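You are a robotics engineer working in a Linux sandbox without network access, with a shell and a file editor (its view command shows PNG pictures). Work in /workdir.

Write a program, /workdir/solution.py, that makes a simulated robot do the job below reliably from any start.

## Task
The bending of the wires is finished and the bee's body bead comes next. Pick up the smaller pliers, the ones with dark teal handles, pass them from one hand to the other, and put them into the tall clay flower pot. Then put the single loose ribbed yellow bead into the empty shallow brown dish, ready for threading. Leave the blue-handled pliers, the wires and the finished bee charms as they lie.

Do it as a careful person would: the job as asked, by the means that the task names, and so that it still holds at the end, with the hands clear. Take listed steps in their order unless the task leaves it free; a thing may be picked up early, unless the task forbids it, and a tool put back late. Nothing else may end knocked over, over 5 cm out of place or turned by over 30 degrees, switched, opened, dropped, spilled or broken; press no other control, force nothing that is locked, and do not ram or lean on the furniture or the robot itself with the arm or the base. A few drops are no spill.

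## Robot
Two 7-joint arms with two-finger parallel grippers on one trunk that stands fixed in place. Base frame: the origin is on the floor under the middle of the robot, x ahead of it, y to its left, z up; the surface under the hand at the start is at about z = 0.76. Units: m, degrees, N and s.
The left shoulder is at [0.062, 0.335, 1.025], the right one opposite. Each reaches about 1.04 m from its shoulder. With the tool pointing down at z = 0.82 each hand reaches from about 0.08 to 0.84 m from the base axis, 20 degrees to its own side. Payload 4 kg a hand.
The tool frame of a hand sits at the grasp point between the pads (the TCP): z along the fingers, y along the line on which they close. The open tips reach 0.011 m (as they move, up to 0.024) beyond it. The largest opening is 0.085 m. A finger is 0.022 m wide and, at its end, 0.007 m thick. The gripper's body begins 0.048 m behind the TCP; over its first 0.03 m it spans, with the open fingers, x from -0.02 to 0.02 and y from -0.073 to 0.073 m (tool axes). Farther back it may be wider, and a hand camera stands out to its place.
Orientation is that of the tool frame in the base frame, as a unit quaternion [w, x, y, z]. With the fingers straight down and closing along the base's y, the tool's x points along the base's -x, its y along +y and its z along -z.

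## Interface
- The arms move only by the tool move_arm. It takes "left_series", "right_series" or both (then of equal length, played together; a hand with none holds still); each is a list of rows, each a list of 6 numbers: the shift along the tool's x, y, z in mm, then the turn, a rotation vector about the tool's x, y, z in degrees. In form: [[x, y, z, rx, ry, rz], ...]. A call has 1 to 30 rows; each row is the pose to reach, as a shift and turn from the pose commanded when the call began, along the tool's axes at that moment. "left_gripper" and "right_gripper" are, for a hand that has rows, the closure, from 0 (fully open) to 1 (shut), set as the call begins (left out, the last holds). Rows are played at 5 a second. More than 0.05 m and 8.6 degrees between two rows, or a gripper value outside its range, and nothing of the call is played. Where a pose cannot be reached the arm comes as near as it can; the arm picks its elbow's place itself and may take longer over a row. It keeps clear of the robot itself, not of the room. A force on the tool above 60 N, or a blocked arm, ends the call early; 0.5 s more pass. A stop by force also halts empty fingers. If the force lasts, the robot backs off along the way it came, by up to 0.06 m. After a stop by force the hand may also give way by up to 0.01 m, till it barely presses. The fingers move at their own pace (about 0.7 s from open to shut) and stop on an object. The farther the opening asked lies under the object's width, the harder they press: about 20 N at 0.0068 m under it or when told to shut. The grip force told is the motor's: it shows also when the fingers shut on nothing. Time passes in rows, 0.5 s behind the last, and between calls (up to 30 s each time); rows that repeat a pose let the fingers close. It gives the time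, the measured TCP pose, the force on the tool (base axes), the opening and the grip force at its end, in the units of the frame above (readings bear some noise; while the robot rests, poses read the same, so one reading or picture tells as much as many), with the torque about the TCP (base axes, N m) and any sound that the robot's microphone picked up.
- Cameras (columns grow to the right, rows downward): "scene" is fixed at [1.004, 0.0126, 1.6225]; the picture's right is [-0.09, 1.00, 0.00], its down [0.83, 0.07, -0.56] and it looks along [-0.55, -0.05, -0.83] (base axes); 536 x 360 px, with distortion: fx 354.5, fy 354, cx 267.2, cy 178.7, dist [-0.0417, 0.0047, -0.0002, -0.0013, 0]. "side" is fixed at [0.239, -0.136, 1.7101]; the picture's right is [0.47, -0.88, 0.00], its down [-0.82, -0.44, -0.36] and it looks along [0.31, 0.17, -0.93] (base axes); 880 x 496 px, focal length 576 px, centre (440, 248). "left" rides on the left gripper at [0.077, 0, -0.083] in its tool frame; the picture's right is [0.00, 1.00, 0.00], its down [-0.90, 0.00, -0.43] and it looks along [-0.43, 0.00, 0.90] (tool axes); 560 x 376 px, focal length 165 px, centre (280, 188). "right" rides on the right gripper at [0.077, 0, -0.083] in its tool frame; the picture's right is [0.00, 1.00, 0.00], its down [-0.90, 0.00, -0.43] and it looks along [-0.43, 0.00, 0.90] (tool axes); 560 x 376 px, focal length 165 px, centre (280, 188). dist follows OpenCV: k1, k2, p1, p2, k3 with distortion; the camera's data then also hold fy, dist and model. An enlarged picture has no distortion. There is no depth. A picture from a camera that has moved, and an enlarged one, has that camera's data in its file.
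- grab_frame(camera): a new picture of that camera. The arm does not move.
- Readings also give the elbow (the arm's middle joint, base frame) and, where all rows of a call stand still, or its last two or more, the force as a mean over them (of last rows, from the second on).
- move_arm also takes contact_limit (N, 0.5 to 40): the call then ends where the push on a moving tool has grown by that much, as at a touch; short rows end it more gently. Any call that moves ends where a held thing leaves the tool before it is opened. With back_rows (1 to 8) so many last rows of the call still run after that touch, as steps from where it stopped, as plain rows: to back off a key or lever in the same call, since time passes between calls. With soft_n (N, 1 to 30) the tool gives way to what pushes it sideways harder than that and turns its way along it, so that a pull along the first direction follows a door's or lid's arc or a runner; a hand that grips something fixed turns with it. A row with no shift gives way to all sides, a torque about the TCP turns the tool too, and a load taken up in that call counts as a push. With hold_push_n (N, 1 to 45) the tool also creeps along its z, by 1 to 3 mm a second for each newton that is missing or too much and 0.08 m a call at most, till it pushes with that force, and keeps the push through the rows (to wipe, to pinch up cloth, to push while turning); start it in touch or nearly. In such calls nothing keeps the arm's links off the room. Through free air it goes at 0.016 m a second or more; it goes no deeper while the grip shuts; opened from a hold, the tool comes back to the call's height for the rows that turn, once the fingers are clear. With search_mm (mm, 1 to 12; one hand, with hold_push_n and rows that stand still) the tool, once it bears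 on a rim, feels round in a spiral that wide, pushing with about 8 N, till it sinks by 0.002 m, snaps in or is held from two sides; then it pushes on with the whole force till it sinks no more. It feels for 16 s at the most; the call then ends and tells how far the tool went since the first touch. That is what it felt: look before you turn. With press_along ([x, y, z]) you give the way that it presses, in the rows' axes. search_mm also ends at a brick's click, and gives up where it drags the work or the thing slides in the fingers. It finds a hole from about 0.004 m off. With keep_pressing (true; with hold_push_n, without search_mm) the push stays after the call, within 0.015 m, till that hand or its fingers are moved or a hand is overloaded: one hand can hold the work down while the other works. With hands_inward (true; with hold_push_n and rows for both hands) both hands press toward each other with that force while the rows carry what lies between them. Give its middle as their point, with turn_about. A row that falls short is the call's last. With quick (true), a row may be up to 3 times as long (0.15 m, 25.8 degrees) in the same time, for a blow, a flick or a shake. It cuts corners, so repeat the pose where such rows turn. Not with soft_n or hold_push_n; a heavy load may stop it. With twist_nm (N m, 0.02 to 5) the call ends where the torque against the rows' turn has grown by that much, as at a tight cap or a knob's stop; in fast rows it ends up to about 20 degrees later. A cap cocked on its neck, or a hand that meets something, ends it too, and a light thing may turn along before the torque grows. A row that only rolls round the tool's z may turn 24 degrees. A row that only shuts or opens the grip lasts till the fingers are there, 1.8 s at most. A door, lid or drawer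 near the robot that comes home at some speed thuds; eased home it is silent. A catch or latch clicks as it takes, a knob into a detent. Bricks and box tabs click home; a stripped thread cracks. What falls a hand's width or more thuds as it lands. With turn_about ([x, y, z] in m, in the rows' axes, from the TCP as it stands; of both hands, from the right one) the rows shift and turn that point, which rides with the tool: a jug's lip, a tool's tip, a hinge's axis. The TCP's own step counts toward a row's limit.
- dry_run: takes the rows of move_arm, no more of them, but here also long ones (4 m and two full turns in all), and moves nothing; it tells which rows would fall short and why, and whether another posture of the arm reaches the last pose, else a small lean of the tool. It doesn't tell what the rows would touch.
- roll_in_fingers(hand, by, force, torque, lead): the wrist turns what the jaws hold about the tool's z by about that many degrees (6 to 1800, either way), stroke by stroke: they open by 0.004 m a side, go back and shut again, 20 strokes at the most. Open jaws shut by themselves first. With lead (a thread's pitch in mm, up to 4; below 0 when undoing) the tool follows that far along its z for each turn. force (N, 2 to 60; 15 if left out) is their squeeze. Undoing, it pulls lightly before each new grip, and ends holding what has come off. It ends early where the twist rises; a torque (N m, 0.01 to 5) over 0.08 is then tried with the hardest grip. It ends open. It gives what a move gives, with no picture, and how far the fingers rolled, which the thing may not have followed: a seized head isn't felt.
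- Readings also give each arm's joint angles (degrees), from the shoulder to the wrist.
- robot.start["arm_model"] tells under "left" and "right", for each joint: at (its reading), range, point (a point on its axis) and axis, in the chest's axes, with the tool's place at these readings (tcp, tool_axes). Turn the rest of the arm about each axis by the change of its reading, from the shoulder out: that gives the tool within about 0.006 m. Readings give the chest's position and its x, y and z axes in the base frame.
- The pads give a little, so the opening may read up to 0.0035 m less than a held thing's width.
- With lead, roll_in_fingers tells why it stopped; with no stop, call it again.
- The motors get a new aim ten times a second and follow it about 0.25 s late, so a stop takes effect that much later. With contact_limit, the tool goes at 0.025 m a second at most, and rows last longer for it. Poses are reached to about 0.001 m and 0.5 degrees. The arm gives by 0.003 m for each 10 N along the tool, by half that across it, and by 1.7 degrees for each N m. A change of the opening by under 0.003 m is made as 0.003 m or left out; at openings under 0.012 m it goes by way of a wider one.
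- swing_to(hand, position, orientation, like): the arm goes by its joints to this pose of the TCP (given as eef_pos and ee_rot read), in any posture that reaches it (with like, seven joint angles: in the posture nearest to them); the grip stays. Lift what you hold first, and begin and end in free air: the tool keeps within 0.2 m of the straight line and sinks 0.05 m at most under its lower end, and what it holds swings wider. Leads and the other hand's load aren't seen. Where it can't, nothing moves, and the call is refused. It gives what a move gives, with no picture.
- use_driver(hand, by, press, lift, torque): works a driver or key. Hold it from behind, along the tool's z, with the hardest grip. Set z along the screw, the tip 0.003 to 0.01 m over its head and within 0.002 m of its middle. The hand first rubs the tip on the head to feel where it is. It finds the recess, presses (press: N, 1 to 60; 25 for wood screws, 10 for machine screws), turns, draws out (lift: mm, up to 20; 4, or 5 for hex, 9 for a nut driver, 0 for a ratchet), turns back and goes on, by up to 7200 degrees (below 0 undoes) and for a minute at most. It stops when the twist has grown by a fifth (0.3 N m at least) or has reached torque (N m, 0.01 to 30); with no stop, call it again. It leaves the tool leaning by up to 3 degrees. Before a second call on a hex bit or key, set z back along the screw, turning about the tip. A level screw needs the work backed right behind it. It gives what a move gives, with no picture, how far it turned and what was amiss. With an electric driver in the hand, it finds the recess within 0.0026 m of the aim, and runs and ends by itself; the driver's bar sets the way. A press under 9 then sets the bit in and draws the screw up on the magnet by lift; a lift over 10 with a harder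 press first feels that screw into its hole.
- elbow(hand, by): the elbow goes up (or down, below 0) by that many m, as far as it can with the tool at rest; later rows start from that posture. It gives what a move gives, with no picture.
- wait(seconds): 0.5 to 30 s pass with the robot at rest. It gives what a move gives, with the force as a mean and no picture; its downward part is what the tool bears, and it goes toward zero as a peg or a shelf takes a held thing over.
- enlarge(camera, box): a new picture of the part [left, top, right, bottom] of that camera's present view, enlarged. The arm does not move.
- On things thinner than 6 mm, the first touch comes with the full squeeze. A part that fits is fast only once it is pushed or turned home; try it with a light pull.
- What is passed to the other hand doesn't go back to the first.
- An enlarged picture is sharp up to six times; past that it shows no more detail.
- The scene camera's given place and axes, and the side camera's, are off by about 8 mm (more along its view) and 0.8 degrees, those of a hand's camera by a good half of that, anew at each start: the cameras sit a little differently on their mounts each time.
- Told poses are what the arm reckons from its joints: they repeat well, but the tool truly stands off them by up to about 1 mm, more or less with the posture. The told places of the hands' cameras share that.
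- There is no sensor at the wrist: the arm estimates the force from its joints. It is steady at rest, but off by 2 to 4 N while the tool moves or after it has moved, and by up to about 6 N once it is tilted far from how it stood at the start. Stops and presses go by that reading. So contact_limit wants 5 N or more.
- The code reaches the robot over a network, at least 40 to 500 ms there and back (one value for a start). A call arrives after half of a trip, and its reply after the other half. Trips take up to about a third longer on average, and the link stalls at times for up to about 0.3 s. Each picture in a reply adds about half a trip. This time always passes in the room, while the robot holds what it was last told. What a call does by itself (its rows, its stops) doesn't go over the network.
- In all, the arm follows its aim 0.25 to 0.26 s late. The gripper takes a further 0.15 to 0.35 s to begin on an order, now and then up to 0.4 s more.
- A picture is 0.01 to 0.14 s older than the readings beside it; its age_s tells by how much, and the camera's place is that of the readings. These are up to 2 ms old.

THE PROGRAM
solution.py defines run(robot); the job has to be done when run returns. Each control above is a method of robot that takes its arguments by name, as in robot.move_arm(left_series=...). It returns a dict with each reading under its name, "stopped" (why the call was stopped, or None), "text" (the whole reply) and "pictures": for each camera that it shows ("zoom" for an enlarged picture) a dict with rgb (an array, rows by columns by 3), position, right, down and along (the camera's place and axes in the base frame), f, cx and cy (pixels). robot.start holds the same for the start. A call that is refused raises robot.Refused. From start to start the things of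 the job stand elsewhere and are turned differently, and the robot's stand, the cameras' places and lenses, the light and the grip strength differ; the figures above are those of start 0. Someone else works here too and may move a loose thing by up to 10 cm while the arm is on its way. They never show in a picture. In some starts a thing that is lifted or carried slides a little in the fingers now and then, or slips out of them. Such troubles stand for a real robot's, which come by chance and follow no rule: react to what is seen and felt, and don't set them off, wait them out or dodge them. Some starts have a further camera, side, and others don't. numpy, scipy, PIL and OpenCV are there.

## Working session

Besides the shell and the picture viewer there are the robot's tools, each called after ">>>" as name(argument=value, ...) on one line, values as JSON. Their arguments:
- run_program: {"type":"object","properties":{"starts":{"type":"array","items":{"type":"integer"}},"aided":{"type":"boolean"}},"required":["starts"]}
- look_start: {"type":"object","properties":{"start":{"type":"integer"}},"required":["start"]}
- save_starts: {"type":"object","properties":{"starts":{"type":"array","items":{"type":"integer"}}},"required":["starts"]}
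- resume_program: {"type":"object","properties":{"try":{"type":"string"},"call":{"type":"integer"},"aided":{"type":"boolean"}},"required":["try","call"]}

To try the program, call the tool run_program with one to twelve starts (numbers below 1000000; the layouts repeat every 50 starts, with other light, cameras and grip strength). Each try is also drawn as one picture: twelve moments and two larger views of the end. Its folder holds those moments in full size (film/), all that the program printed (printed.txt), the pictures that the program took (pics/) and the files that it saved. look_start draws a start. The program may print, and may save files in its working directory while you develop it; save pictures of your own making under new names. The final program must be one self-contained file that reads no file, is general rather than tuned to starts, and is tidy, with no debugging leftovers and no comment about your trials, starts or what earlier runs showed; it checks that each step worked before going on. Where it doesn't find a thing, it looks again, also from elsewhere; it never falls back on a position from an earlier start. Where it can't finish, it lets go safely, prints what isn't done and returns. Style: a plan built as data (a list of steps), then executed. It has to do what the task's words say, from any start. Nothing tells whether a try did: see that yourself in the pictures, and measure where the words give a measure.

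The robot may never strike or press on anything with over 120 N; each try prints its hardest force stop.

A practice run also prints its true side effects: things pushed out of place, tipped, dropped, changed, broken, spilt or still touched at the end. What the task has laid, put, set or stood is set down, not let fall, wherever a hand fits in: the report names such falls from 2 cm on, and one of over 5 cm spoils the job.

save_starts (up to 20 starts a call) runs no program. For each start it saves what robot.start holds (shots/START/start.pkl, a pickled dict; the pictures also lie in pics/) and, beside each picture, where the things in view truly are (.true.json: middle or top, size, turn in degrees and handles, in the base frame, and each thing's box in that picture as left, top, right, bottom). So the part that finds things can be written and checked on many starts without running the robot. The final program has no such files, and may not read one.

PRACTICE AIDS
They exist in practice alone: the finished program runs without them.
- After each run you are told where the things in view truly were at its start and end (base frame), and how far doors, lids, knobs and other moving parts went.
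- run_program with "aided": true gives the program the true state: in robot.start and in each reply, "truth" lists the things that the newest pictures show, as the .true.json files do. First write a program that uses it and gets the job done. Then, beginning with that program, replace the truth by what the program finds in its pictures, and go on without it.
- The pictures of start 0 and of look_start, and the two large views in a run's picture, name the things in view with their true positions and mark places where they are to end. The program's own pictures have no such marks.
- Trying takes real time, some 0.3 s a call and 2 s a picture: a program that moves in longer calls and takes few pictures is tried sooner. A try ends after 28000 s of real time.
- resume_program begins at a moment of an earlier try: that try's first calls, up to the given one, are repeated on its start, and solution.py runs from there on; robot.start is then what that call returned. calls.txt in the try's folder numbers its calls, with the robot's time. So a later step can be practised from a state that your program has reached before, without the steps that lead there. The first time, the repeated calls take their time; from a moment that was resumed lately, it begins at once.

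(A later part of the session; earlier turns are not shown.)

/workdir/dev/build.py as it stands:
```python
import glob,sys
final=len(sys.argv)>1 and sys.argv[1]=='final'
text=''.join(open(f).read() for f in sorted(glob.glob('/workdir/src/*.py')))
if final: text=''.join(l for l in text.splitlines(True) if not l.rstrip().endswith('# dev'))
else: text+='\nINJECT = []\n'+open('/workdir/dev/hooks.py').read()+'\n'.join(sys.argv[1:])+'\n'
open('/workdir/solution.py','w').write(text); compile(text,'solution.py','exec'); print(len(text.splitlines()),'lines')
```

>>> run_program(starts=[200,213,224,237,248,305,319,331,342,426,410,433], aided=false)

```text
start 200: the program ran to its end; ended at 135 s after 61 calls; force stops 0; side effects: none; picture: runs/018_start200/film.png
truly, at the start (base frame, m): round nose pliers middle [0.714, -0.126, 0.764], turned -131.0 degrees; clay plant pot middle [0.56, 0.066, 0.816], turned 176.0 degrees; ribbed bead middle [0.81, -0.057, 0.766], turned -143.0 degrees; bead dish middle [0.51, -0.166, 0.771], turned 108.0 degrees
truly, at the end (base frame, m): round nose pliers middle [0.556, 0.083, 0.824], turned -76.0 degrees; clay plant pot middle [0.56, 0.066, 0.816], turned 176.0 degrees; ribbed bead middle [0.506, -0.172, 0.77], turned -119.0 degrees; bead dish middle [0.51, -0.166, 0.771], turned 108.0 degrees; rubber stamp middle [0.555, -0.572, 0.799], turned -10.0 degrees; order card middle [0.45, -0.568, 0.76], turned -2.0 degrees; ink pad middle [0.525, -0.685, 0.768], turned -90.0 degrees; pair of wings middle [0.686, 0.574, 0.765], turned -87.0 degrees; bee charm middle [0.726, -0.469, 0.765], turned -42.0 degrees; wing dish middle [0.705, 0.575, 0.771], turned -90.0 degrees; pair of wings middle [0.705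, 0.577, 0.765], turned -94.0 degrees; bee charm middle [0.719, -0.327, 0.765], turned -55.0 degrees; pliers handle middle [0.585, 0.08, 0.838], turned to 22.6 degrees (shut 0.0, open 23.0); pair of wings middle [0.724, 0.575, 0.765], turned -84.0 degrees
truly, parts that move: pliers handle turns from 0 (shut) to 23 (open) degrees: 22.6 at the start, 22.6 to 22.6 on the way, 22.6 at the end; pliers handle turns from 0 (shut) to 34 (open) degrees: 0 at the start, 0 to 0 on the way, 0 at the end; stock drawer slides from 0 (shut) to 320 (open) mm: 0 at the start, 0 to 0 on the way, 0 at the end; pliers handle turns from 0 (shut) to 23 (open) degrees: -0 at the start, -0 to -0 on the way, -0 at the end; pliers handle turns from 0 (shut) to 23 (open) degrees: -0 at the start, -0 to -0 on the way, -0 at the end; pliers handle turns from 0 (shut) to 23 (open) degrees: -0 at the start, -0 to -0 on the way, -0 at the end; pliers handle turns from 0 (shut) to 23 (open) degrees: -0 at the start, -0 to -0 on the way, -0 at the end; pliers handle turns from 0 (shut) to 23 (open) degrees: 22.6 at the start, 22.6 to 22.6 on the way, 22.6 at the end
All steps are done.

start 213: the program ran to its end; ended at 164 s after 77 calls; force stops 0; side effects: none; picture: runs/018_start213/film.png
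truly, at the start (base frame, m): round nose pliers middle [0.792, -0.183, 0.764], turned 123.0 degrees; clay plant pot middle [0.326, 0.161, 0.816], turned 92.0 degrees; ribbed bead middle [0.714, -0.07, 0.766], turned -68.0 degrees; bead dish middle [0.486, -0.192, 0.771], turned 150.0 degrees; pliers handle middle [0.666, 0.046, 0.765], turned to 0.0 degrees (shut 0.0, open 34.0); long nose pliers middle [0.671, 0.023, 0.765], turned -20.0 degrees; bee charm middle [0.569, -0.377, 0.765], turned -55.0 degrees
truly, at the end (base frame, m): round nose pliers middle [0.325, 0.171, 0.821], turned -81.0 degrees; clay plant pot middle [0.326, 0.161, 0.816], turned 92.0 degrees; ribbed bead middle [0.483, -0.189, 0.77], turned 18.0 degrees; bead dish middle [0.486, -0.192, 0.771], turned 150.0 degrees; pair of wings middle [0.536, 0.524, 0.765], turned -87.0 degrees; bee charm middle [0.569, -0.377, 0.765], turned -55.0 degrees; wing dish middle [0.555, 0.525, 0.771], turned -90.0 degrees; pair of wings middle [0.555, 0.527, 0.765], turned -94.0 degrees; bee charm middle [0.576, -0.519, 0.765], turned -42.0 degrees; pair of wings middle [0.574, 0.525, 0.765], turned -84.0 degrees; rubber stamp middle [0.405, -0.622, 0.799], turned -10.0 degrees; pliers handle middle [0.353, 0.167, 0.835], turned to 22.6 degrees (shut 0.0, open 23.0); round bead middle [0.677, -0.471, 0.77], turned -80.0 degrees; round bead middle [0.671, -0.495, 0.77], turned -21.0 degrees; amber bead middle [0.695, -0.382, 0.77], turned -78.0 degrees; round bead middle [0.692, -0.487, 0.77], turned -39.0 degrees
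truly, parts that move: pliers handle turns from 0 (shut) to 34 (open) degrees: 0 at the start, 0 to 0 on the way, 0 at the end; punch lever turns from 0 (shut) to 24 (open) degrees: -0 at the start, -0 to -0 on the way, -0 at the end; punch ram slides from 0 (shut) to 9 (open) mm: -0 at the start, -0 to -0 on the way, -0 at the end; punch drawer slides from 0 (shut) to 50 (open) mm: 0 at the start, 0 to 0 on the way, 0 at the end; pliers handle turns from 0 (shut) to 23 (open) degrees: 22.6 at the start, 22.6 to 22.6 on the way, 22.6 at the end; scale tare button slides from 0 (shut) to 2 (open) mm: -0 at the start, -0 to -0 on the way, -0 at the end; pliers handle turns from 0 (shut) to 23 (open) degrees: 22.6 at the start, 22.6 to 22.6 on the way, 22.6 at the end; pliers handle turns from 0 (shut) to 34 (open) degrees: 0 at the start, 0 to 0 on the way, 0 at the end
pass the pliers to the other hand: it slipped out of the right hand
All steps are done.

start 224: the program ran to its end; ended at 142 s after 62 calls; force stops 0; side effects: none; picture: runs/018_start224/film.png
truly, at the start (base frame, m): round nose pliers middle [0.806, -0.217, 0.764], turned 169.0 degrees; clay plant pot middle [0.683, 0.043, 0.816], turned -133.0 degrees; ribbed bead middle [0.89, -0.089, 0.766], turned 105.0 degrees; bead dish middle [0.594, -0.144, 0.771], turned 73.0 degrees
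truly, at the end (base frame, m): round nose pliers middle [0.675, 0.06, 0.825], turned -51.0 degrees; clay plant pot middle [0.683, 0.043, 0.816], turned -132.0 degrees; ribbed bead middle [0.588, -0.144, 0.77], turned 111.0 degrees; bead dish middle [0.594, -0.144, 0.771], turned 73.0 degrees; order card middle [0.55, -0.618, 0.76], turned -2.0 degrees; rubber stamp middle [0.655, -0.622, 0.799], turned -10.0 degrees; vise jaw middle [0.479, 0.77, 0.824], slid to 0.01 (shut 0.0, open 0.03); vise crank middle [0.428, 0.77, 0.792], turned to 900.0 degrees (shut 0.0, open 2690.0)
truly, parts that move: vise jaw slides from 0 (shut) to 30 (open) mm: 10 at the start, 10 to 10 on the way, 10 at the end; vise crank turns from 0 (shut) to 2690 (open) degrees: 900 at the start, 900 to 900 on the way, 900 at the end; pliers handle turns from 0 (shut) to 23 (open) degrees: 22.6 at the start, 22.6 to 22.6 on the way, 22.6 at the end; pliers handle turns from 0 (shut) to 34 (open) degrees: 0 at the start, 0 to 0 on the way, 0 at the end; pliers handle turns from 0 (shut) to 23 (open) degrees: 22.6 at the start, -0 to 22.6 on the way, 22.6 at the end; stock drawer slides from 0 (shut) to 320 (open) mm: 0 at the start, 0 to 0 on the way, 0 at the end; pliers handle turns from 0 (shut) to 23 (open) degrees: 22.6 at the start, 22.6 to 22.6 on the way, 22.6 at the end; pliers handle turns from 0 (shut) to 23 (open) degrees: 22.6 at the start, 22.6 to 22.6 on the way, 22.6 at the end
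All steps are done.

start 237: the program ran to its end; ended at 142 s after 62 calls; force stops 0; side effects: none; picture: runs/018_start237/film.png
truly, at the start (base frame, m): round nose pliers middle [0.824, -0.043, 0.764], turned -5.0 degrees; clay plant pot middle [0.673, 0.335, 0.816], turned 34.0 degrees; ribbed bead middle [0.814, 0.164, 0.766], turned -44.0 degrees; bead dish middle [0.506, -0.197, 0.771], turned 60.0 degrees
truly, at the end (base frame, m): round nose pliers middle [0.666, 0.343, 0.82], turned -82.0 degrees; clay plant pot middle [0.673, 0.335, 0.816], turned 34.0 degrees; ribbed bead middle [0.505, -0.194, 0.77], turned -50.0 degrees; bead dish middle [0.506, -0.197, 0.771], turned 60.0 degrees; order card middle [0.5, -0.568, 0.76], turned -2.0 degrees; pliers handle middle [0.696, 0.342, 0.832], turned to 22.6 degrees (shut 0.0, open 23.0); rubber stamp middle [0.605, -0.572, 0.799], turned -10.0 degrees; ink pad middle [0.575, -0.685, 0.768], turned -90.0 degrees; pair of wings middle [0.736, 0.574, 0.765], turned -87.0 degrees
truly, parts that move: pliers handle turns from 0 (shut) to 23 (open) degrees: 22.6 at the start, 22.6 to 22.6 on the way, 22.6 at the end; pliers handle turns from 0 (shut) to 34 (open) degrees: 0 at the start, 0 to 0 on the way, 0 at the end; pliers handle turns from 0 (shut) to 23 (open) degrees: 22.6 at the start, 22.6 to 22.6 on the way, 22.6 at the end; pliers handle turns from 0 (shut) to 23 (open) degrees: 22.6 at the start, 22.6 to 22.6 on the way, 22.6 at the end; stock drawer slides from 0 (shut) to 320 (open) mm: 0 at the start, 0 to 0 on the way, 0 at the end; pliers handle turns from 0 (shut) to 23 (open) degrees: -0 at the start, -0 to -0 on the way, -0 at the end; pliers handle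 turns from 0 (shut) to 23 (open) degrees: -0 at the start, -0 to -0 on the way, -0 at the end; pliers handle turns from 0 (shut) to 23 (open) degrees: -0 at the start, -0 to 22.6 on the way, 22.6 at the end
pick up the teal pliers: the teal pliers did not stay in place
All steps are done.

start 248: the program ran to its end; ended at 133 s after 59 calls; force stops 0; side effects: none; picture: runs/018_start248/film.png
truly, at the start (base frame, m): round nose pliers middle [0.731, -0.192, 0.764], turned 39.0 degrees; clay plant pot middle [0.571, 0.349, 0.816], turned 19.0 degrees; ribbed bead middle [0.773, 0.106, 0.766], turned 37.0 degrees; bead dish middle [0.543, -0.11, 0.771], turned 101.0 degrees
truly, at the end (base frame, m): round nose pliers middle [0.56, 0.358, 0.82], turned -91.0 degrees; clay plant pot middle [0.571, 0.349, 0.816], turned 19.0 degrees; ribbed bead middle [0.542, -0.108, 0.77], turned -83.0 degrees; bead dish middle [0.543, -0.11, 0.771], turned 101.0 degrees; pliers handle middle [0.59, 0.354, 0.83], turned to 22.6 degrees (shut 0.0, open 23.0); rubber stamp middle [0.555, -0.622, 0.799], turned -10.0 degrees; order card middle [0.45, -0.618, 0.76], turned -2.0 degrees; pair of wings middle [0.686, 0.524, 0.765], turned -87.0 degrees; wing dish middle [0.705, 0.525, 0.771], turned -90.0 degrees; pair of wings middle [0.705, 0.527, 0.765], turned -94.0 degrees; bee charm middle [0.719, -0.377, 0.765], turned -55.0 degrees; pair of wings middle [0.724, 0.525, 0.765], turned -84.0 degrees; bee charm middle [0.726, -0.519, 0.765], turned -42.0 degrees; vise jaw middle [0.379, 0.77, 0.824], slid to 0.01 (shut 0.0, open 0.03); ink pad middle [0.525, -0.735, 0.768], turned -90.0 degrees
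truly, parts that move: vise jaw slides from 0 (shut) to 30 (open) mm: 10 at the start, 10 to 10 on the way, 10 at the end; pliers handle turns from 0 (shut) to 23 (open) degrees: 22.6 at the start, 22.6 to 22.6 on the way, 22.6 at the end; pliers handle turns from 0 (shut) to 34 (open) degrees: 0 at the start, 0 to 0 on the way, 0 at the end; stock drawer slides from 0 (shut) to 320 (open) mm: 0 at the start, 0 to 0 on the way, 0 at the end; pliers handle turns from 0 (shut) to 23 (open) degrees: -0 at the start, -0 to -0 on the way, -0 at the end; pliers handle turns from 0 (shut) to 23 (open) degrees: -0 at the start, -0 to -0 on the way, -0 at the end; pliers handle turns from 0 (shut) to 23 (open) degrees: 22.6 at the start, 22.6 to 22.6 on the way, 22.6 at the end; pliers handle turns from 0 (shut) to 23 (open) degrees: 22.6 at the start, 22.6 to 22.6 on the way, 22.6 at the end
All steps are done.

start 305: the program ran to its end; ended at 212 s after 90 calls; force stops 0; side effects: none; picture: runs/018_start305/film.png
truly, at the start (base frame, m): round nose pliers middle [0.806, -0.127, 0.764], turned 159.0 degrees; clay plant pot middle [0.713, 0.182, 0.816], turned 38.0 degrees; ribbed bead middle [0.764, -0.216, 0.766], turned 101.0 degrees; bead dish middle [0.543, 0.06, 0.771], turned -103.0 degrees
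truly, at the end (base frame, m): round nose pliers middle [0.708, 0.2, 0.825], turned -55.0 degrees; clay plant pot middle [0.713, 0.182, 0.816], turned 38.0 degrees; ribbed bead middle [0.542, 0.059, 0.77], turned -142.0 degrees; bead dish middle [0.543, 0.06, 0.771], turned -103.0 degrees; order card middle [0.55, -0.618, 0.76], turned -2.0 degrees; rubber stamp middle [0.655, -0.622, 0.799], turned -10.0 degrees; pliers handle middle [0.736, 0.204, 0.84], turned to 22.6 degrees (shut 0.0, open 23.0); vise jaw middle [0.479, 0.77, 0.824], slid to 0.01 (shut 0.0, open 0.03); vise crank middle [0.428, 0.77, 0.792], turned to 900.0 degrees (shut 0.0, open 2690.0)
truly, parts that move: vise jaw slides from 0 (shut) to 30 (open) mm: 10 at the start, 10 to 10 on the way, 10 at the end; vise crank turns from 0 (shut) to 2690 (open) degrees: 900 at the start, 900 to 900 on the way, 900 at the end; pliers handle turns from 0 (shut) to 23 (open) degrees: 22.6 at the start, 22.6 to 22.6 on the way, 22.6 at the end; pliers handle turns from 0 (shut) to 34 (open) degrees: 0 at the start, 0 to 0 on the way, 0 at the end; stock drawer slides from 0 (shut) to 320 (open) mm: 0 at the start, 0 to 0 on the way, 0 at the end; pliers handle turns from 0 (shut) to 23 (open) degrees: -0 at the start, -0 to -0 on the way, -0 at the end; pliers handle turns from 0 (shut) to 23 (open) degrees: 22.6 at the start, 22.6 to 22.6 on the way, 22.6 at the end; pliers handle turns from 0 (shut) to 23 (open) degrees: -0 at the start, -0 to -0 on the way, -0 at the end
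pass the pliers to the other hand: it slipped out of the right hand
pass the pliers to the other hand: it slipped out of the right hand
All steps are done.

start 319: the program ran to its end; ended at 103 s after 43 calls; force stops 0; side effects: none; picture: runs/018_start319/film.png
truly, at the start (base frame, m): round nose pliers middle [0.982, -0.295, 0.764], turned -56.0 degrees; clay plant pot middle [0.561, 0.311, 0.816], turned -129.0 degrees; ribbed bead middle [0.791, -0.118, 0.766], turned -33.0 degrees; bead dish middle [0.585, 0.044, 0.771], turned -128.0 degrees
truly, at the end (base frame, m): round nose pliers middle [0.618, -0.177, 0.764], turned 28.0 degrees; clay plant pot middle [0.561, 0.311, 0.816], turned -129.0 degrees; ribbed bead middle [0.791, -0.118, 0.766], turned -33.0 degrees; bead dish middle [0.585, 0.044, 0.771], turned -128.0 degrees; vise jaw middle [0.429, 0.72, 0.824], slid to 0.01 (shut 0.0, open 0.03); order card middle [0.5, -0.668, 0.76], turned -2.0 degrees; rubber stamp middle [0.605, -0.672, 0.799], turned -10.0 degrees; vise crank middle [0.378, 0.72, 0.792], turned to 900.0 degrees (shut 0.0, open 2690.0); pliers handle middle [0.597, -0.152, 0.764], turned to 22.6 degrees (shut 0.0, open 23.0); wing dish middle [0.755, 0.475, 0.771], turned -90.0 degrees
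truly, parts that move: vise jaw slides from 0 (shut) to 30 (open) mm: 10 at the start, 10 to 10 on the way, 10 at the end; vise crank turns from 0 (shut) to 2690 (open) degrees: 900 at the start, 900 to 900 on the way, 900 at the end; pliers handle turns from 0 (shut) to 23 (open) degrees: 22.6 at the start, -0 to 22.6 on the way, 22.6 at the end; scale tare button slides from 0 (shut) to 2 (open) mm: -0 at the start, -0 to -0 on the way, -0 at the end; stock drawer slides from 0 (shut) to 320 (open) mm: 0 at the start, 0 to 0 on the way, 0 at the end; pliers handle turns from 0 (shut) to 23 (open) degrees: -0 at the start, -0 to -0 on the way, -0 at the end; pliers handle turns from 0 (shut) to 34 (open) degrees: 0 at the start, 0 to 0 on the way, 0 at the end; pliers handle turns from 0 (shut) to 23 (open) degrees: -0 at the start, -0 to -0 on the way, -0 at the end
pick up the teal pliers: the fingers did not close on the teal pliers as they should
pass the pliers to the other hand: the hands have no place to meet
pass the pliers to the other hand: the hands have no place to meet
pass the pliers to the other hand: the hands have no place to meet
pass the pliers to the other hand: the hands have no place to meet
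pass the pliers to the other hand: the hands have no place to meet
pass the pliers to the other hand: the hands have no place to meet
Not done: pick up the teal pliers; pass the pliers to the other hand; put the pliers into the pot; pick up the loose bead; put the bead into the dish

start 331: the program ran to its end; ended at 82 s after 34 calls; force stops 0; side effects: none; picture: runs/018_start331/film.png
truly, at the start (base frame, m): round nose pliers middle [0.699, -0.017, 0.764], turned -135.0 degrees; clay plant pot middle [0.67, 0.293, 0.816], turned 63.0 degrees; ribbed bead middle [0.789, -0.089, 0.766], turned -41.0 degrees; bead dish middle [0.522, -0.109, 0.771], turned -74.0 degrees
truly, at the end (base frame, m): round nose pliers middle [0.638, -0.228, 0.764], turned -158.0 degrees; clay plant pot middle [0.67, 0.293, 0.816], turned 63.0 degrees; ribbed bead middle [0.789, -0.089, 0.766], turned -41.0 degrees; bead dish middle [0.522, -0.109, 0.771], turned -74.0 degrees; order card middle [0.5, -0.618, 0.76], turned -2.0 degrees; rubber stamp middle [0.605, -0.622, 0.799], turned -10.0 degrees; pliers handle middle [0.656, -0.255, 0.764], turned to 22.6 degrees (shut 0.0, open 23.0); vise jaw middle [0.429, 0.77, 0.824], slid to 0.01 (shut 0.0, open 0.03); pair of wings middle [0.736, 0.524, 0.765], turned -87.0 degrees; wing dish middle [0.755, 0.525, 0.771], turned -90.0 degrees; pair of wings middle [0.755, 0.527, 0.765], turned -94.0 degrees
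truly, parts that move: vise jaw slides from 0 (shut) to 30 (open) mm: 10 at the start, 10 to 10 on the way, 10 at the end; pliers handle turns from 0 (shut) to 23 (open) degrees: 22.6 at the start, 22.6 to 22.6 on the way, 22.6 at the end; pliers handle turns from 0 (shut) to 34 (open) degrees: 0 at the start, 0 to 0 on the way, 0 at the end; stock drawer slides from 0 (shut) to 320 (open) mm: 0 at the start, 0 to 0 on the way, 0 at the end; pliers handle turns from 0 (shut) to 23 (open) degrees: -0 at the start, -0 to -0 on the way, -0 at the end; pliers handle turns from 0 (shut) to 23 (open) degrees: -0 at the start, -0 to -0 on the way, -0 at the end; pliers handle turns from 0 (shut) to 23 (open) degrees: -0 at the start, -0 to -0 on the way, -0 at the end; punch lever turns from 0 (shut) to 24 (open) degrees: -0 at the start, -0 to -0 on the way, -0 at the end
pass the pliers to the other hand: the left hand missed the handle
pass the pliers to the other hand: the hands have no place to meet
pass the pliers to the other hand: the hands have no place to meet
pass the pliers to the other hand: the hands have no place to meet
pass the pliers to the other hand: the hands have no place to meet
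pass the pliers to the other hand: the hands have no place to meet
Not done: pick up the teal pliers; pass the pliers to the other hand; put the pliers into the pot; pick up the loose bead; put the bead into the dish

start 342: the program ran to its end; ended at 177 s after 72 calls; force stops 0; side effects: none; picture: runs/018_start342/film.png
truly, at the start (base frame, m): round nose pliers middle [0.985, -0.16, 0.764], turned -6.0 degrees; clay plant pot middle [0.608, 0.138, 0.816], turned 70.0 degrees; ribbed bead middle [0.771, -0.064, 0.766], turned 75.0 degrees; bead dish middle [0.588, -0.161, 0.771], turned 90.0 degrees
truly, at the end (base frame, m): round nose pliers middle [0.604, 0.155, 0.824], turned -75.0 degrees; clay plant pot middle [0.608, 0.138, 0.816], turned 70.0 degrees; ribbed bead middle [0.583, -0.16, 0.77], turned -19.0 degrees; bead dish middle [0.588, -0.161, 0.771], turned 90.0 degrees; order card middle [0.5, -0.618, 0.76], turned -2.0 degrees; rubber stamp middle [0.605, -0.622, 0.799], turned -10.0 degrees; pliers handle middle [0.633, 0.152, 0.837], turned to 22.6 degrees (shut 0.0, open 23.0); vise jaw middle [0.429, 0.77, 0.824], slid to 0.01 (shut 0.0, open 0.03); wing dish middle [0.755, 0.525, 0.771], turned -90.0 degrees
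truly, parts that move: vise jaw slides from 0 (shut) to 30 (open) mm: 10 at the start, 10 to 10 on the way, 10 at the end; pliers handle turns from 0 (shut) to 23 (open) degrees: 22.6 at the start, 22.6 to 22.6 on the way, 22.6 at the end; pliers handle turns from 0 (shut) to 34 (open) degrees: 0 at the start, 0 to 0 on the way, 0 at the end; scale tare button slides from 0 (shut) to 2 (open) mm: -0 at the start, -0 to -0 on the way, -0 at the end; pliers handle turns from 0 (shut) to 23 (open) degrees: 22.6 at the start, -0 to 22.6 on the way, 22.6 at the end; stock drawer slides from 0 (shut) to 320 (open) mm: 0 at the start, 0 to 0 on the way, 0 at the end; pliers handle turns from 0 (shut) to 23 (open) degrees: -0 at the start, -0 to -0 on the way, -0 at the end; pliers handle turns from 0 (shut) to 23 (open) degrees: -0 at the start, -0 to -0 on the way, -0 at the end
All steps are done.

start 426: the program ran to its end; ended at 130 s after 60 calls; force stops 0; side effects: none; picture: runs/018_start426/film.png
truly, at the start (base frame, m): round nose pliers middle [0.709, -0.308, 0.764], turned -160.0 degrees; clay plant pot middle [0.557, 0.285, 0.816], turned 72.0 degrees; ribbed bead middle [0.716, -0.093, 0.766], turned -63.0 degrees; bead dish middle [0.481, -0.005, 0.771], turned 17.0 degrees
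truly, at the end (base frame, m): round nose pliers middle [0.55, 0.293, 0.82], turned -90.0 degrees; clay plant pot middle [0.557, 0.285, 0.816], turned 72.0 degrees; ribbed bead middle [0.48, -0.006, 0.77], turned 39.0 degrees; bead dish middle [0.481, -0.005, 0.771], turned 17.0 degrees; pliers handle middle [0.58, 0.289, 0.831], turned to 22.6 degrees (shut 0.0, open 23.0); vise jaw middle [0.429, 0.72, 0.824], slid to 0.01 (shut 0.0, open 0.03); order card middle [0.5, -0.668, 0.76], turned -2.0 degrees; rubber stamp middle [0.605, -0.672, 0.799], turned -10.0 degrees; vise crank middle [0.378, 0.72, 0.792], turned to 900.0 degrees (shut 0.0, open 2690.0); wing dish middle [0.755, 0.475, 0.771], turned -90.0 degrees
truly, parts that move: vise jaw slides from 0 (shut) to 30 (open) mm: 10 at the start, 10 to 10 on the way, 10 at the end; vise crank turns from 0 (shut) to 2690 (open) degrees: 900 at the start, 900 to 900 on the way, 900 at the end; pliers handle turns from 0 (shut) to 23 (open) degrees: 22.6 at the start, -0 to 22.6 on the way, 22.6 at the end; stock drawer slides from 0 (shut) to 320 (open) mm: 0 at the start, 0 to 0 on the way, 0 at the end; pliers handle turns from 0 (shut) to 23 (open) degrees: -0 at the start, -0 to -0 on the way, -0 at the end; pliers handle turns from 0 (shut) to 34 (open) degrees: 0 at the start, 0 to 0 on the way, 0 at the end; pliers handle turns from 0 (shut) to 23 (open) degrees: -0 at the start, -0 to -0 on the way, -0 at the end; pliers handle turns from 0 (shut) to 23 (open) degrees: -0 at the start, -0 to -0 on the way, -0 at the end
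All steps are done.

start 410: the program ran to its end; ended at 137 s after 65 calls; force stops 0; side effects: none; picture: runs/018_start410/film.png
truly, at the start (base frame, m): round nose pliers middle [0.714, -0.314, 0.764], turned -35.0 degrees; clay plant pot middle [0.483, 0.223, 0.816], turned -79.0 degrees; ribbed bead middle [0.814, -0.176, 0.766], turned 0.0 degrees; bead dish middle [0.643, -0.042, 0.771], turned -169.0 degrees; pliers handle middle [0.726, -0.284, 0.764], turned to 22.6 degrees (shut 0.0, open 23.0)
truly, at the end (base frame, m): round nose pliers middle [0.475, 0.235, 0.823], turned -76.0 degrees; clay plant pot middle [0.483, 0.223, 0.816], turned -79.0 degrees; ribbed bead middle [0.64, -0.045, 0.77], turned 24.0 degrees; bead dish middle [0.643, -0.042, 0.771], turned -169.0 degrees; pliers handle middle [0.505, 0.236, 0.835], turned to 22.6 degrees (shut 0.0, open 23.0); vise jaw middle [0.429, 0.72, 0.824], slid to 0.01 (shut 0.0, open 0.03); order card middle [0.5, -0.668, 0.76], turned -2.0 degrees; rubber stamp middle [0.605, -0.672, 0.799], turned -10.0 degrees; vise crank middle [0.378, 0.72, 0.792], turned to 900.0 degrees (shut 0.0, open 2690.0); pair of wings middle [0.736, 0.474, 0.765], turned -87.0 degrees; wing dish middle [0.755, 0.475, 0.771], turned -90.0 degrees; pair of wings middle [0.755, 0.477, 0.765], turned -94.0 degrees; pair of wings middle [0.774, 0.475, 0.765], turned -84.0 degrees
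truly, parts that move: pliers handle turns from 0 (shut) to 23 (open) degrees: 22.6 at the start, -0 to 22.6 on the way, 22.6 at the end; vise jaw slides from 0 (shut) to 30 (open) mm: 10 at the start, 10 to 10 on the way, 10 at the end; vise crank turns from 0 (shut) to 2690 (open) degrees: 900 at the start, 900 to 900 on the way, 900 at the end; stock drawer slides from 0 (shut) to 320 (open) mm: 0 at the start, 0 to 0 on the way, 0 at the end; pliers handle turns from 0 (shut) to 23 (open) degrees: -0 at the start, -0 to -0 on the way, -0 at the end; pliers handle turns from 0 (shut) to 34 (open) degrees: 0 at the start, 0 to 0 on the way, 0 at the end; tool drawer slides from 0 (shut) to 320 (open) mm: 0 at the start, 0 to 0 on the way, 0 at the end; pliers handle turns from 0 (shut) to 23 (open) degrees: -0 at the start, -0 to -0 on the way, -0 at the end
pick up the teal pliers: the teal pliers did not stay in place
All steps are done.

start 433: the program ran to its end; ended at 180 s after 73 calls; force stops 0; side effects: none; picture: runs/018_start433/film.png
truly, at the start (base frame, m): round nose pliers middle [1.0, -0.244, 0.764], turned 78.0 degrees; clay plant pot middle [0.465, 0.249, 0.816], turned 134.0 degrees; ribbed bead middle [0.653, -0.068, 0.766], turned 126.0 degrees; bead dish middle [0.56, -0.09, 0.771], turned -22.0 degrees
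truly, at the end (base frame, m): round nose pliers middle [0.457, 0.255, 0.82], turned -70.0 degrees; clay plant pot middle [0.465, 0.249, 0.816], turned 134.0 degrees; ribbed bead middle [0.561, -0.092, 0.77], turned 116.0 degrees; bead dish middle [0.56, -0.09, 0.771], turned -22.0 degrees; pliers handle middle [0.486, 0.26, 0.833], turned to 22.6 degrees (shut 0.0, open 23.0); rubber stamp middle [0.555, -0.672, 0.799], turned -10.0 degrees; vise jaw middle [0.379, 0.72, 0.824], slid to 0.01 (shut 0.0, open 0.03); order card middle [0.45, -0.668, 0.76], turned -2.0 degrees; wing dish middle [0.705, 0.475, 0.771], turned -90.0 degrees; bee charm middle [0.719, -0.427, 0.765], turned -55.0 degrees; vise crank middle [0.328, 0.72, 0.792], turned to 900.0 degrees (shut 0.0, open 2690.0); bee charm middle [0.726, -0.569, 0.765], turned -42.0 degrees; wire bending jig middle [0.58, 0.74, 0.794], turned -80.0 degrees
truly, parts that move: vise jaw slides from 0 (shut) to 30 (open) mm: 10 at the start, 10 to 10 on the way, 10 at the end; vise crank turns from 0 (shut) to 2690 (open) degrees: 900 at the start, 900 to 900 on the way, 900 at the end; pliers handle turns from 0 (shut) to 23 (open) degrees: 22.6 at the start, 22.6 to 22.6 on the way, 22.6 at the end; scale tare button slides from 0 (shut) to 2 (open) mm: -0 at the start, -0 to -0 on the way, -0 at the end; pliers handle turns from 0 (shut) to 34 (open) degrees: 0 at the start, 0 to 0 on the way, 0 at the end; pliers handle turns from 0 (shut) to 23 (open) degrees: 22.6 at the start, 22.6 to 22.6 on the way, 22.6 at the end; stock drawer slides from 0 (shut) to 320 (open) mm: 0 at the start, 0 to 0 on the way, 0 at the end; pliers handle turns from 0 (shut) to 23 (open) degrees: 22.6 at the start, 22.6 to 22.6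 on the way, 22.6 at the end
All steps are done.
```

```bash
cd /workdir; cp solution.py dev/final_018.py; python3 dev/build.py; cat runs/018_start319/calls.txt | cut -c1-150 | head -50
```

```text
1522 lines
1 0.9 s enlarge
2 1.5 s enlarge
3 11.6 s swing_to
4 18.7 s swing_to
5 18.9 s enlarge
6 19.4 s enlarge
7 19.8 s enlarge
8 24.1 s move_arm
9 24.4 s enlarge
10 25.0 s enlarge
11 29.7 s move_arm
12 29.9 s enlarge
13 32.5 s move_arm
14 34.5 s move_arm
15 36.8 s move_arm
16 43.7 s move_arm
17 46.0 s move_arm
18 48.2 s move_arm
19 49.9 s move_arm
20 54.1 s move_arm
21 54.4 s enlarge
22 55.0 s enlarge
23 59.0 s move_arm
24 59.2 s enlarge
25 61.1 s move_arm
26 63.0 s move_arm
27 65.6 s move_arm
28 68.0 s move_arm
29 69.9 s move_arm
30 73.7 s move_arm
31 74.0 s enlarge
32 74.6 s enlarge
33 77.6 s move_arm
34 77.8 s enlarge
35 79.7 s move_arm
36 81.6 s move_arm
37 84.4 s move_arm
38 89.8 s move_arm
39 93.2 s move_arm
40 94.6 s wait
41 97.0 s move_arm
42 99.3 s move_arm
43 102.6 s move_arm
```

>>> run_program(starts=[319,331], aided=true)

```text
start 319: the program ran to its end; ended at 85 s after 33 calls; force stops 0; side effects: none; picture: runs/019_start319/film.png
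truly, at the start (base frame, m): round nose pliers middle [0.982, -0.295, 0.764], turned -56.0 degrees; clay plant pot middle [0.561, 0.311, 0.816], turned -129.0 degrees; ribbed bead middle [0.791, -0.118, 0.766], turned -33.0 degrees; bead dish middle [0.585, 0.044, 0.771], turned -128.0 degrees
truly, at the end (base frame, m): round nose pliers middle [0.616, -0.176, 0.765], turned 28.0 degrees; clay plant pot middle [0.561, 0.311, 0.816], turned -129.0 degrees; ribbed bead middle [0.791, -0.118, 0.766], turned -33.0 degrees; bead dish middle [0.585, 0.044, 0.771], turned -128.0 degrees; vise jaw middle [0.429, 0.72, 0.824], slid to 0.01 (shut 0.0, open 0.03); order card middle [0.5, -0.668, 0.76], turned -2.0 degrees; rubber stamp middle [0.605, -0.672, 0.799], turned -10.0 degrees; vise crank middle [0.378, 0.72, 0.792], turned to 900.0 degrees (shut 0.0, open 2690.0); pliers handle middle [0.595, -0.152, 0.764], turned to 22.6 degrees (shut 0.0, open 23.0); wing dish middle [0.755, 0.475, 0.771], turned -90.0 degrees
truly, parts that move: vise jaw slides from 0 (shut) to 30 (open) mm: 10 at the start, 10 to 10 on the way, 10 at the end; vise crank turns from 0 (shut) to 2690 (open) degrees: 900 at the start, 900 to 900 on the way, 900 at the end; pliers handle turns from 0 (shut) to 23 (open) degrees: 22.6 at the start, -0 to 22.6 on the way, 22.6 at the end; scale tare button slides from 0 (shut) to 2 (open) mm: -0 at the start, -0 to -0 on the way, -0 at the end; stock drawer slides from 0 (shut) to 320 (open) mm: 0 at the start, 0 to 0 on the way, 0 at the end; pliers handle turns from 0 (shut) to 23 (open) degrees: -0 at the start, -0 to -0 on the way, -0 at the end; pliers handle turns from 0 (shut) to 34 (open) degrees: 0 at the start, 0 to 0 on the way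, 0 at the end; pliers handle turns from 0 (shut) to 23 (open) degrees: -0 at the start, -0 to -0 on the way, -0 at the end
pass the pliers to the other hand: the hands have no place to meet
pass the pliers to the other hand: the hands have no place to meet
pass the pliers to the other hand: the hands have no place to meet
pass the pliers to the other hand: the hands have no place to meet
pass the pliers to the other hand: the hands have no place to meet
pass the pliers to the other hand: the hands have no place to meet
Not done: pick up the teal pliers; pass the pliers to the other hand; put the pliers into the pot; pick up the loose bead; put the bead into the dish
t=85 calls=33

start 331: the program ran to its end; ended at 130 s after 61 calls; force stops 0; side effects: none; picture: runs/019_start331/film.png
truly, at the start (base frame, m): round nose pliers middle [0.699, -0.017, 0.764], turned -135.0 degrees; clay plant pot middle [0.67, 0.293, 0.816], turned 63.0 degrees; ribbed bead middle [0.789, -0.089, 0.766], turned -41.0 degrees; bead dish middle [0.522, -0.109, 0.771], turned -74.0 degrees
truly, at the end (base frame, m): round nose pliers middle [0.663, 0.3, 0.821], turned -44.0 degrees; clay plant pot middle [0.67, 0.293, 0.816], turned 63.0 degrees; ribbed bead middle [0.52, -0.115, 0.77], turned 86.0 degrees; bead dish middle [0.522, -0.109, 0.771], turned -74.0 degrees; pliers handle middle [0.688, 0.314, 0.835], turned to 22.6 degrees (shut 0.0, open 23.0); order card middle [0.5, -0.618, 0.76], turned -2.0 degrees; rubber stamp middle [0.605, -0.622, 0.799], turned -10.0 degrees; vise jaw middle [0.429, 0.77, 0.824], slid to 0.01 (shut 0.0, open 0.03); pair of wings middle [0.736, 0.524, 0.765], turned -87.0 degrees; wing dish middle [0.755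, 0.525, 0.771], turned -90.0 degrees; pair of wings middle [0.755, 0.527, 0.765], turned -94.0 degrees
truly, parts that move: vise jaw slides from 0 (shut) to 30 (open) mm: 10 at the start, 10 to 10 on the way, 10 at the end; pliers handle turns from 0 (shut) to 23 (open) degrees: 22.6 at the start, 22.6 to 22.6 on the way, 22.6 at the end; pliers handle turns from 0 (shut) to 34 (open) degrees: 0 at the start, 0 to 0 on the way, 0 at the end; stock drawer slides from 0 (shut) to 320 (open) mm: 0 at the start, 0 to 0 on the way, 0 at the end; pliers handle turns from 0 (shut) to 23 (open) degrees: -0 at the start, -0 to -0 on the way, -0 at the end; pliers handle turns from 0 (shut) to 23 (open) degrees: -0 at the start, -0 to -0 on the way, -0 at the end; pliers handle turns from 0 (shut) to 23 (open) degrees: 22.6 at the start, 22.6 to 22.6 on the way, 22.6 at the end; pliers handle turns from 0 (shut) to 23 (open) degrees: 22.6 at the start, 22.6 to 22.6 on the way, 22.6 at the end
All steps are done.
t=130 calls=61
```

```bash
cd /workdir; cut -c1-200 runs/019_start319/trace.txt | sed -n 14,75p
```

```text
[  18.4 #6] spot brown dish [(array([0.583, 0.047]), 0, 0.92)]
[  18.4 #6]     brown dish [0.5832 0.0469 0.76  ] 0 None err [-1.8  2.9]
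[  18.4 #7]   . enlarge {'camera': 'right', 'box': [0, 0, 532, 357]}
[  18.4 #7] edge 0.45000000000000007
[  18.4 #7] STEP pick up the teal pliers
[  24.5 #8]   . move_arm right 14 [0.8915, -0.2913, 0.9487] o 0.085 F [-0.8, 0.5, 0.9] [3, 55, 0, 46, -1, 43, 1] 
[  24.5 #9]   . enlarge {'camera': 'right', 'box': [148, 76, 410, 252]}
[  24.5 #9] spot teal pliers [(array([ 0.997, -0.307]), 288, 0.76), (array([ 0.988, -0.188]), 80, 0.53)]
[  24.5 #9]     teal pliers [ 0.9987 -0.3073  0.7644] -68 1.0 hinge [ 1.  2. -0.] handle [-55. -10.   1.] half [-30.  19.  -0.] axis [-0.01 -0.01 -1.  ] now 22.6
[  24.5 #10]   . enlarge {'camera': 'left', 'box': [196, 14, 466, 196]}
[  24.5 #10] spot flower pot [(array([0.56 , 0.312]), 0, 1.0)]
[  24.5 #10]     flower pot [0.5596 0.312  0.76  ] 0 None err [-1.4  1. ]
[  24.5 #10] grasp right Site(point=array([-0.038, -0.023,  0.   ]), along=29.0, width=0.0096, cost=1.0) 54 0.0376 12 45.038535962643444 3.331156063577255
[  30.1 #11]   . move_arm right 14 [0.9533, -0.2752, 0.8221] o 0.085 F [-1.3, 1.3, 2.7] [25, 77, 40, 41, 7, 28, -60] 
[  30.1 #12]   . enlarge {'camera': 'right', 'box': [145, 132, 430, 324]}
[  30.1 #12] spot teal pliers [(array([ 1.002, -0.305]), 296, 0.74)]
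[  30.1 #12]     teal pliers [ 0.9983 -0.3079  0.7644] -68 1.0 hinge [ 1.  3. -0.] handle [-55. -10.   1.] half [-31.  20.  -0.] axis [-0.01 -0.01 -1.  ] now 22.6
[  33.4 #13]   . move_arm right 4 [0.9535, -0.2754, 0.8046] o 0.0371 F [-1.0, 0.9, 1.7] [25, 79, 40, 41, 7, 27, -63] 
[  35.3 #14]   . move_arm right 6 [0.9523, -0.2757, 0.7825] o 0.0371 F [-1.7, 1.2, 2.6] [26, 81, 42, 40, 7, 26, -64] 
[  37.7 #15]   . move_arm right 5 [0.9525, -0.2755, 0.7835] o 0.0094 F [-1.4, 2.4, 3.6] [25, 81, 41, 40, 7, 27, -64] 
[  37.7 #15] gripped 0.0094 [-0.0002  0.0004  0.001 ]
[  37.7 #15] STEP bring the pliers within easy reach
[  37.7 #15] carry [ 0.625 -0.326  0.814]
[  44.3 #16]   . move_arm right 23 [0.6246, -0.3263, 0.8121] o 0.0094 F [-1.2, 0.9, 1.7] [56, 64, 56, 124, 4, -24, -68] 
[  46.6 #17]   . move_arm right 8 [0.6244, -0.326, 0.7833] o 0.0094 F [-2.2, 2.9, 3.5] [56, 68, 54, 124, 0, -26, -69] 
[  46.6 #17] lowered False [-0.0002  0.     -0.0002]
[  49.0 #18]   . move_arm right 5 [0.6243, -0.3261, 0.7833] o 0.032 F [-2.2, 2.6, 3.9] [56, 68, 54, 124, 0, -26, -69] 
[  49.0 #18] STEP pick up the teal pliers
[  50.9 #19]   . move_arm right 5 [0.6244, -0.3263, 0.9326] o 0.0316 F [-1.3, 1.2, 1.4] [62, 44, 64, 123, 9, -9, -58] 
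[  55.3 #20]   . move_arm right 13 [0.6747, -0.35, 0.9466] o 0.085 F [-1.0, 1.9, 0.9] [-1, 46, 3, 54, -2, 79, 2] 
[  55.3 #21]   . enlarge {'camera': 'right', 'box': [115, 21, 443, 241]}
[  55.3 #21] spot teal pliers [(array([ 0.678, -0.351]), 304, 0.81), (array([ 0.645, -0.238]), 88, 0.52), (array([ 0.582, -0.275]), 160, 0.45)]
[  55.3 #21]     teal pliers [ 0.6749 -0.3524  0.7644] -57 1.0 hinge [ 2.  1. -0.] handle [-55.  -9.   1.] half [-30.  19.  -0.] axis [-0.01 -0.   -1.  ] now 22.6
[  55.3 #22]   . enlarge {'camera': 'left', 'box': [196, 14, 466, 196]}
[  55.3 #22] spot flower pot [(array([0.559, 0.312]), 0, 1.0)]
[  55.3 #22]     flower pot [0.5593 0.312  0.76  ] 0 None err [-1.7  1. ]
[  55.3 #22] grasp right Site(point=array([0., 0., 0.]), along=0.0, width=0.0145, cost=0.0) 0 0.050499999999999996 -4 0.0 0.8935167409428298
[  60.0 #23]   . move_arm right 14 [0.675, -0.3514, 0.8246] o 0.085 F [-2.4, 1.1, 0.9] [4, 53, 14, 64, -13, 64, -50] 
[  60.0 #24]   . enlarge {'camera': 'right', 'box': [122, 59, 440, 272]}
[  60.0 #24] spot teal pliers [(array([ 0.68 , -0.353]), 304, 0.74)]
[  60.0 #24]     teal pliers [ 0.6784 -0.3497  0.7644] -55 0.9777777777777777 hinge [ 2. -3. -0.] handle [-56. -12.   1.] half [-29.  15.  -0.] axis [-0.01 -0.   -1.  ] now 22.6
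[  62.1 #25]   . move_arm right 4 [0.6781, -0.3501, 0.8075] o 0.0511 F [-1.2, 1.8, 1.6] [4, 55, 14, 65, -14, 62, -50] 
[  64.1 #26]   . move_arm right 6 [0.6786, -0.3499, 0.7844] o 0.0511 F [-1.3, 2.0, 1.2] [5, 57, 14, 66, -14, 59, -50] 
[  66.7 #27]   . move_arm right 5 [0.6786, -0.3501, 0.7847] o 0.0156 F [-2.0, 1.6, 1.2] [5, 56, 14, 66, -14, 59, -50] 
[  66.7 #27] gripped 0.0156 [ 0.0002 -0.0004 -0.0002]
[  66.7 #27] STEP pass the pliers to the other hand
[  66.7 #27] PRINT pass the pliers to the other hand: the hands have no place to meet
[  66.7 #27] STEP pass the pliers to the other hand
[  66.7 #27] PRINT pass the pliers to the other hand: the hands have no place to meet
[  66.7 #27] STEP pass the pliers to the other hand
[  66.7 #27] PRINT pass the pliers to the other hand: the hands have no place to meet
[  66.7 #27] STEP pass the pliers to the other hand
[  66.7 #27] PRINT pass the pliers to the other hand: the hands have no place to meet
[  66.7 #27] STEP pass the pliers to the other hand
[  66.7 #27] PRINT pass the pliers to the other hand: the hands have no place to meet
[  66.7 #27] STEP pass the pliers to the other hand
[  66.7 #27] PRINT pass the pliers to the other hand: the hands have no place to meet
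[  72.8 #28]   . move_arm right 23 [0.6306, -0.1597, 0.8262] o 0.0156 F [-0.3, 2.8, 0.4] [16, 50, -2, 70, 2, 60, -1] 
[  76.4 #29]   . move_arm right 13 [0.6306, -0.1594, 0.7845] o 0.0156 F [-0.4, 1.1, 2.2] [16, 54, -2, 71, 2, 55, -1] ["stopped in row 13 (right hand): the force on the tool changed by as much as was a
[  77.8 #30]   . wait right 0 [0.6306, -0.1594, 0.7845] o 0.0156 F [-0.9, 1.2, 1.8] [16, 54, -2, 71, 2, 55, -1] 
[  80.0 #31]   . move_arm right 5 [0.6306, -0.1594, 0.7845] o 0.032 F [-0.6, 1.2, 1.8] [16, 54, -2, 71, 2, 55, -1] ['heard: thud']
[  82.0 #32]   . move_arm right 6 [0.6308, -0.1596, 0.9378] o 0.032 F [-2.1, 1.0, 0.6] [16, 44, -2, 61, 2, 75, -1] 
```

```bash
cd /workdir; cat runs/018_start331/calls.txt | tr '\n' ';'; echo; ls runs/018_start331/pics runs/018_start331; cut -c1-200 runs/019_start331/trace.txt | sed -n 14,50p
```

```text
1 0.6 s enlarge;2 1.0 s enlarge;3 11.3 s swing_to;4 18.6 s swing_to;5 18.7 s enlarge;6 18.9 s enlarge;7 19.2 s enlarge;8 23.3 s move_arm;9 23.4 s enlarge;10 23.9 s enlarge;11 26.3 s move_arm;12 26.4 s enlarge;13 28.0 s move_arm;14 29.8 s move_arm;15 31.8 s move_arm;16 37.6 s move_arm;17 40.6 s move_arm;18 40.7 s enlarge;19 40.9 s enlarge;20 42.6 s move_arm;21 42.7 s enlarge;22 49.7 s move_arm;23 54.5 s move_arm;24 57.1 s move_arm;25 59.5 s move_arm;26 61.7 s move_arm;27 63.3 s move_arm;28 66.5 s move_arm;29 73.6 s move_arm;30 74.2 s move_arm;31 75.5 s wait;32 77.5 s move_arm;33 78.8 s move_arm;34 81.7 s move_arm;
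runs/018_start331:
calls.txt
film
film.png
pics
printed.txt
solution.py

runs/018_start331/pics:
000_left.json
000_left.png
000_right.json
000_right.png
000_scene.json
000_scene.png
000_side.json
000_side.png
001_zoom.json
001_zoom.png
002_zoom.json
002_zoom.png
007_zoom.json
007_zoom.png
008_zoom.json
008_zoom.png
009_zoom.json
009_zoom.png
011_zoom.json
011_zoom.png
012_zoom.json
012_zoom.png
015_zoom.json
015_zoom.png
023_zoom.json
023_zoom.png
024_zoom.json
024_zoom.png
027_zoom.json
027_zoom.png
[  18.3 #6] spot brown dish [(array([ 0.522, -0.119]), 0, 0.89)]
[  18.3 #6]     brown dish [ 0.5225 -0.1187  0.76  ] 0 None err [ 0.5 -9.7]
[  18.3 #7]   . enlarge {'camera': 'right', 'box': [0, 0, 532, 357]}
[  18.3 #7] edge 0.43000000000000005
[  18.3 #7] STEP pick up the teal pliers
[  23.1 #8]   . move_arm right 14 [0.673, -0.0425, 0.9463] o 0.0852 F [-0.7, -0.6, 0.9] [22, 54, -9, 41, 7, 81, -2] 
[  23.1 #9]   . enlarge {'camera': 'right', 'box': [129, 36, 436, 242]}
[  23.1 #9] spot teal pliers [(array([ 0.694, -0.044]), 216, 0.8), (array([0.806, 0.02 ]), 24, 0.39)]
[  23.1 #9]     teal pliers [ 0.6914 -0.0435  0.7644] -146 1.0 hinge [-2. -5. -0.] handle [-59. -16.   1.] half [-33.  12.  -0.] axis [-0.01 -0.   -1.  ] now 22.6
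[  23.1 #10]   . enlarge {'camera': 'left', 'box': [183, 0, 502, 213]}
[  23.1 #10] spot flower pot [(array([0.672, 0.297]), 0, 1.0)]
[  23.1 #10]     flower pot [0.6719 0.2975 0.76  ] 0 None err [1.9 4.5]
[  23.1 #10] grasp right Site(point=array([0., 0., 0.]), along=0.0, width=0.0145, cost=0.0) 0 0.0425 0 0.0 0.24008562182281462
[  26.1 #11]   . move_arm right 8 [0.6914, -0.0437, 0.8252] o 0.0852 F [-0.4, -0.1, 0.7] [22, 67, -9, 34, 9, 80, 7] 
[  26.1 #12]   . enlarge {'camera': 'right', 'box': [121, 56, 445, 274]}
[  26.1 #12] spot teal pliers [(array([ 0.695, -0.041]), 216, 0.77), (array([0.762, 0.052]), 72, 0.47), (array([ 0.809, -0.005]), 0, 0.47)]
[  26.1 #12]     teal pliers [ 0.6908 -0.0401  0.7646] -147 1.0 hinge [-1. -2. -1.] handle [-57. -14.   0.] half [-32.  15.  -1.] axis [-0.01 -0.   -1.  ] now 22.6
[  28.4 #13]   . move_arm right 4 [0.6908, -0.0403, 0.8064] o 0.0423 F [0.4, -0.9, 0.4] [22, 68, -9, 36, 9, 77, 6] 
[  30.1 #14]   . move_arm right 6 [0.6899, -0.0403, 0.7849] o 0.0423 F [1.2, -0.1, 1.8] [22, 69, -9, 37, 9, 74, 6] 
[  32.1 #15]   . move_arm right 5 [0.6907, -0.04, 0.7851] o 0.0144 F [0.4, -0.7, 1.0] [22, 69, -9, 37, 9, 75, 6] 
[  32.1 #15] gripped 0.0144 [-0.0001  0.0001  0.0002]
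[  32.1 #15] STEP pass the pliers to the other hand
[  32.1 #15] carry [0.647 0.083 0.945]
[  37.8 #16]   . move_arm right 24 [0.6467, 0.0817, 0.9458] o 0.0144 F [1.6, -0.5, 1.1] [-12, 64, -59, 79, -11, 26, 80] 
[  40.8 #17]   . move_arm left 12 [0.6698, 0.1446, 1.1629] o 0.0852 F [-2.8, 1.0, 0.8] [0, 40, -9, 35, -24, 94, -3] 
[  40.8 #18]   . enlarge {'camera': 'left', 'box': [183, 159, 285, 228]}
[  40.8 #19]   . enlarge {'camera': 'right', 'box': [177, 64, 389, 206]}
[  40.8 #19]     held pliers [0.6517 0.0994 0.9421] -98 0.8822393822393823 hinge [ 4. -2. -4.] handle [-54.  -1.  -1.] half [-31.   9.  -3.] axis [-0.05 -0.06 -0.99] now -0.0
[  42.7 #20]   . move_arm left 4 [0.6765, 0.1749, 1.0705] o 0.0852 F [-2.3, -0.1, 1.9] [-7, 40, -12, 55, -27, 78, 14] 
[  42.7 #21]   . enlarge {'camera': 'left', 'box': [207, 165, 347, 259]}
[  42.7 #21]     held pliers [0.6513 0.1019 0.9403] -99 0.9187096774193548 hinge [ 3. -1. -1.] handle [-54.  -2.  -0.] half [-31.   9.  -1.] axis [-0.01 -0.02 -1.  ] now -0.0
[  44.5 #22]   . move_arm left 5 [0.6673, 0.1643, 1.0509] o 0.0399 F [-2.0, 1.1, 1.3] [-5, 39, -11, 59, -25, 75, 12] 
[  47.1 #23]   . move_arm left 10 [0.6718, 0.1425, 1.0185] o 0.0399 F [-1.1, 1.6, 3.0] [-3, 40, -11, 62, -25, 69, 12] 
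[  49.3 #24]   . move_arm left 5 [0.6716, 0.1423, 1.0181] o 0.0096 F [-1.4, 1.2, 3.3] [-3, 40, -11, 62, -25, 69, 12] 
[  49.3 #24] taken 0.0096 0.0144
[  51.5 #25]   . move_arm right 5 [0.6465, 0.0819, 0.9454] o 0.0429 F [1.7, 0.0, 1.3] [-12, 64, -58, 79, -11, 26, 79] ['heard: thud']
[  53.0 #26]   . move_arm right 4 [0.6313, -0.0036, 0.9953] o 0.0429 F [1.9, 0.1, 2.1] [-24, 58, -63, 84, -12, 32, 80] 
```

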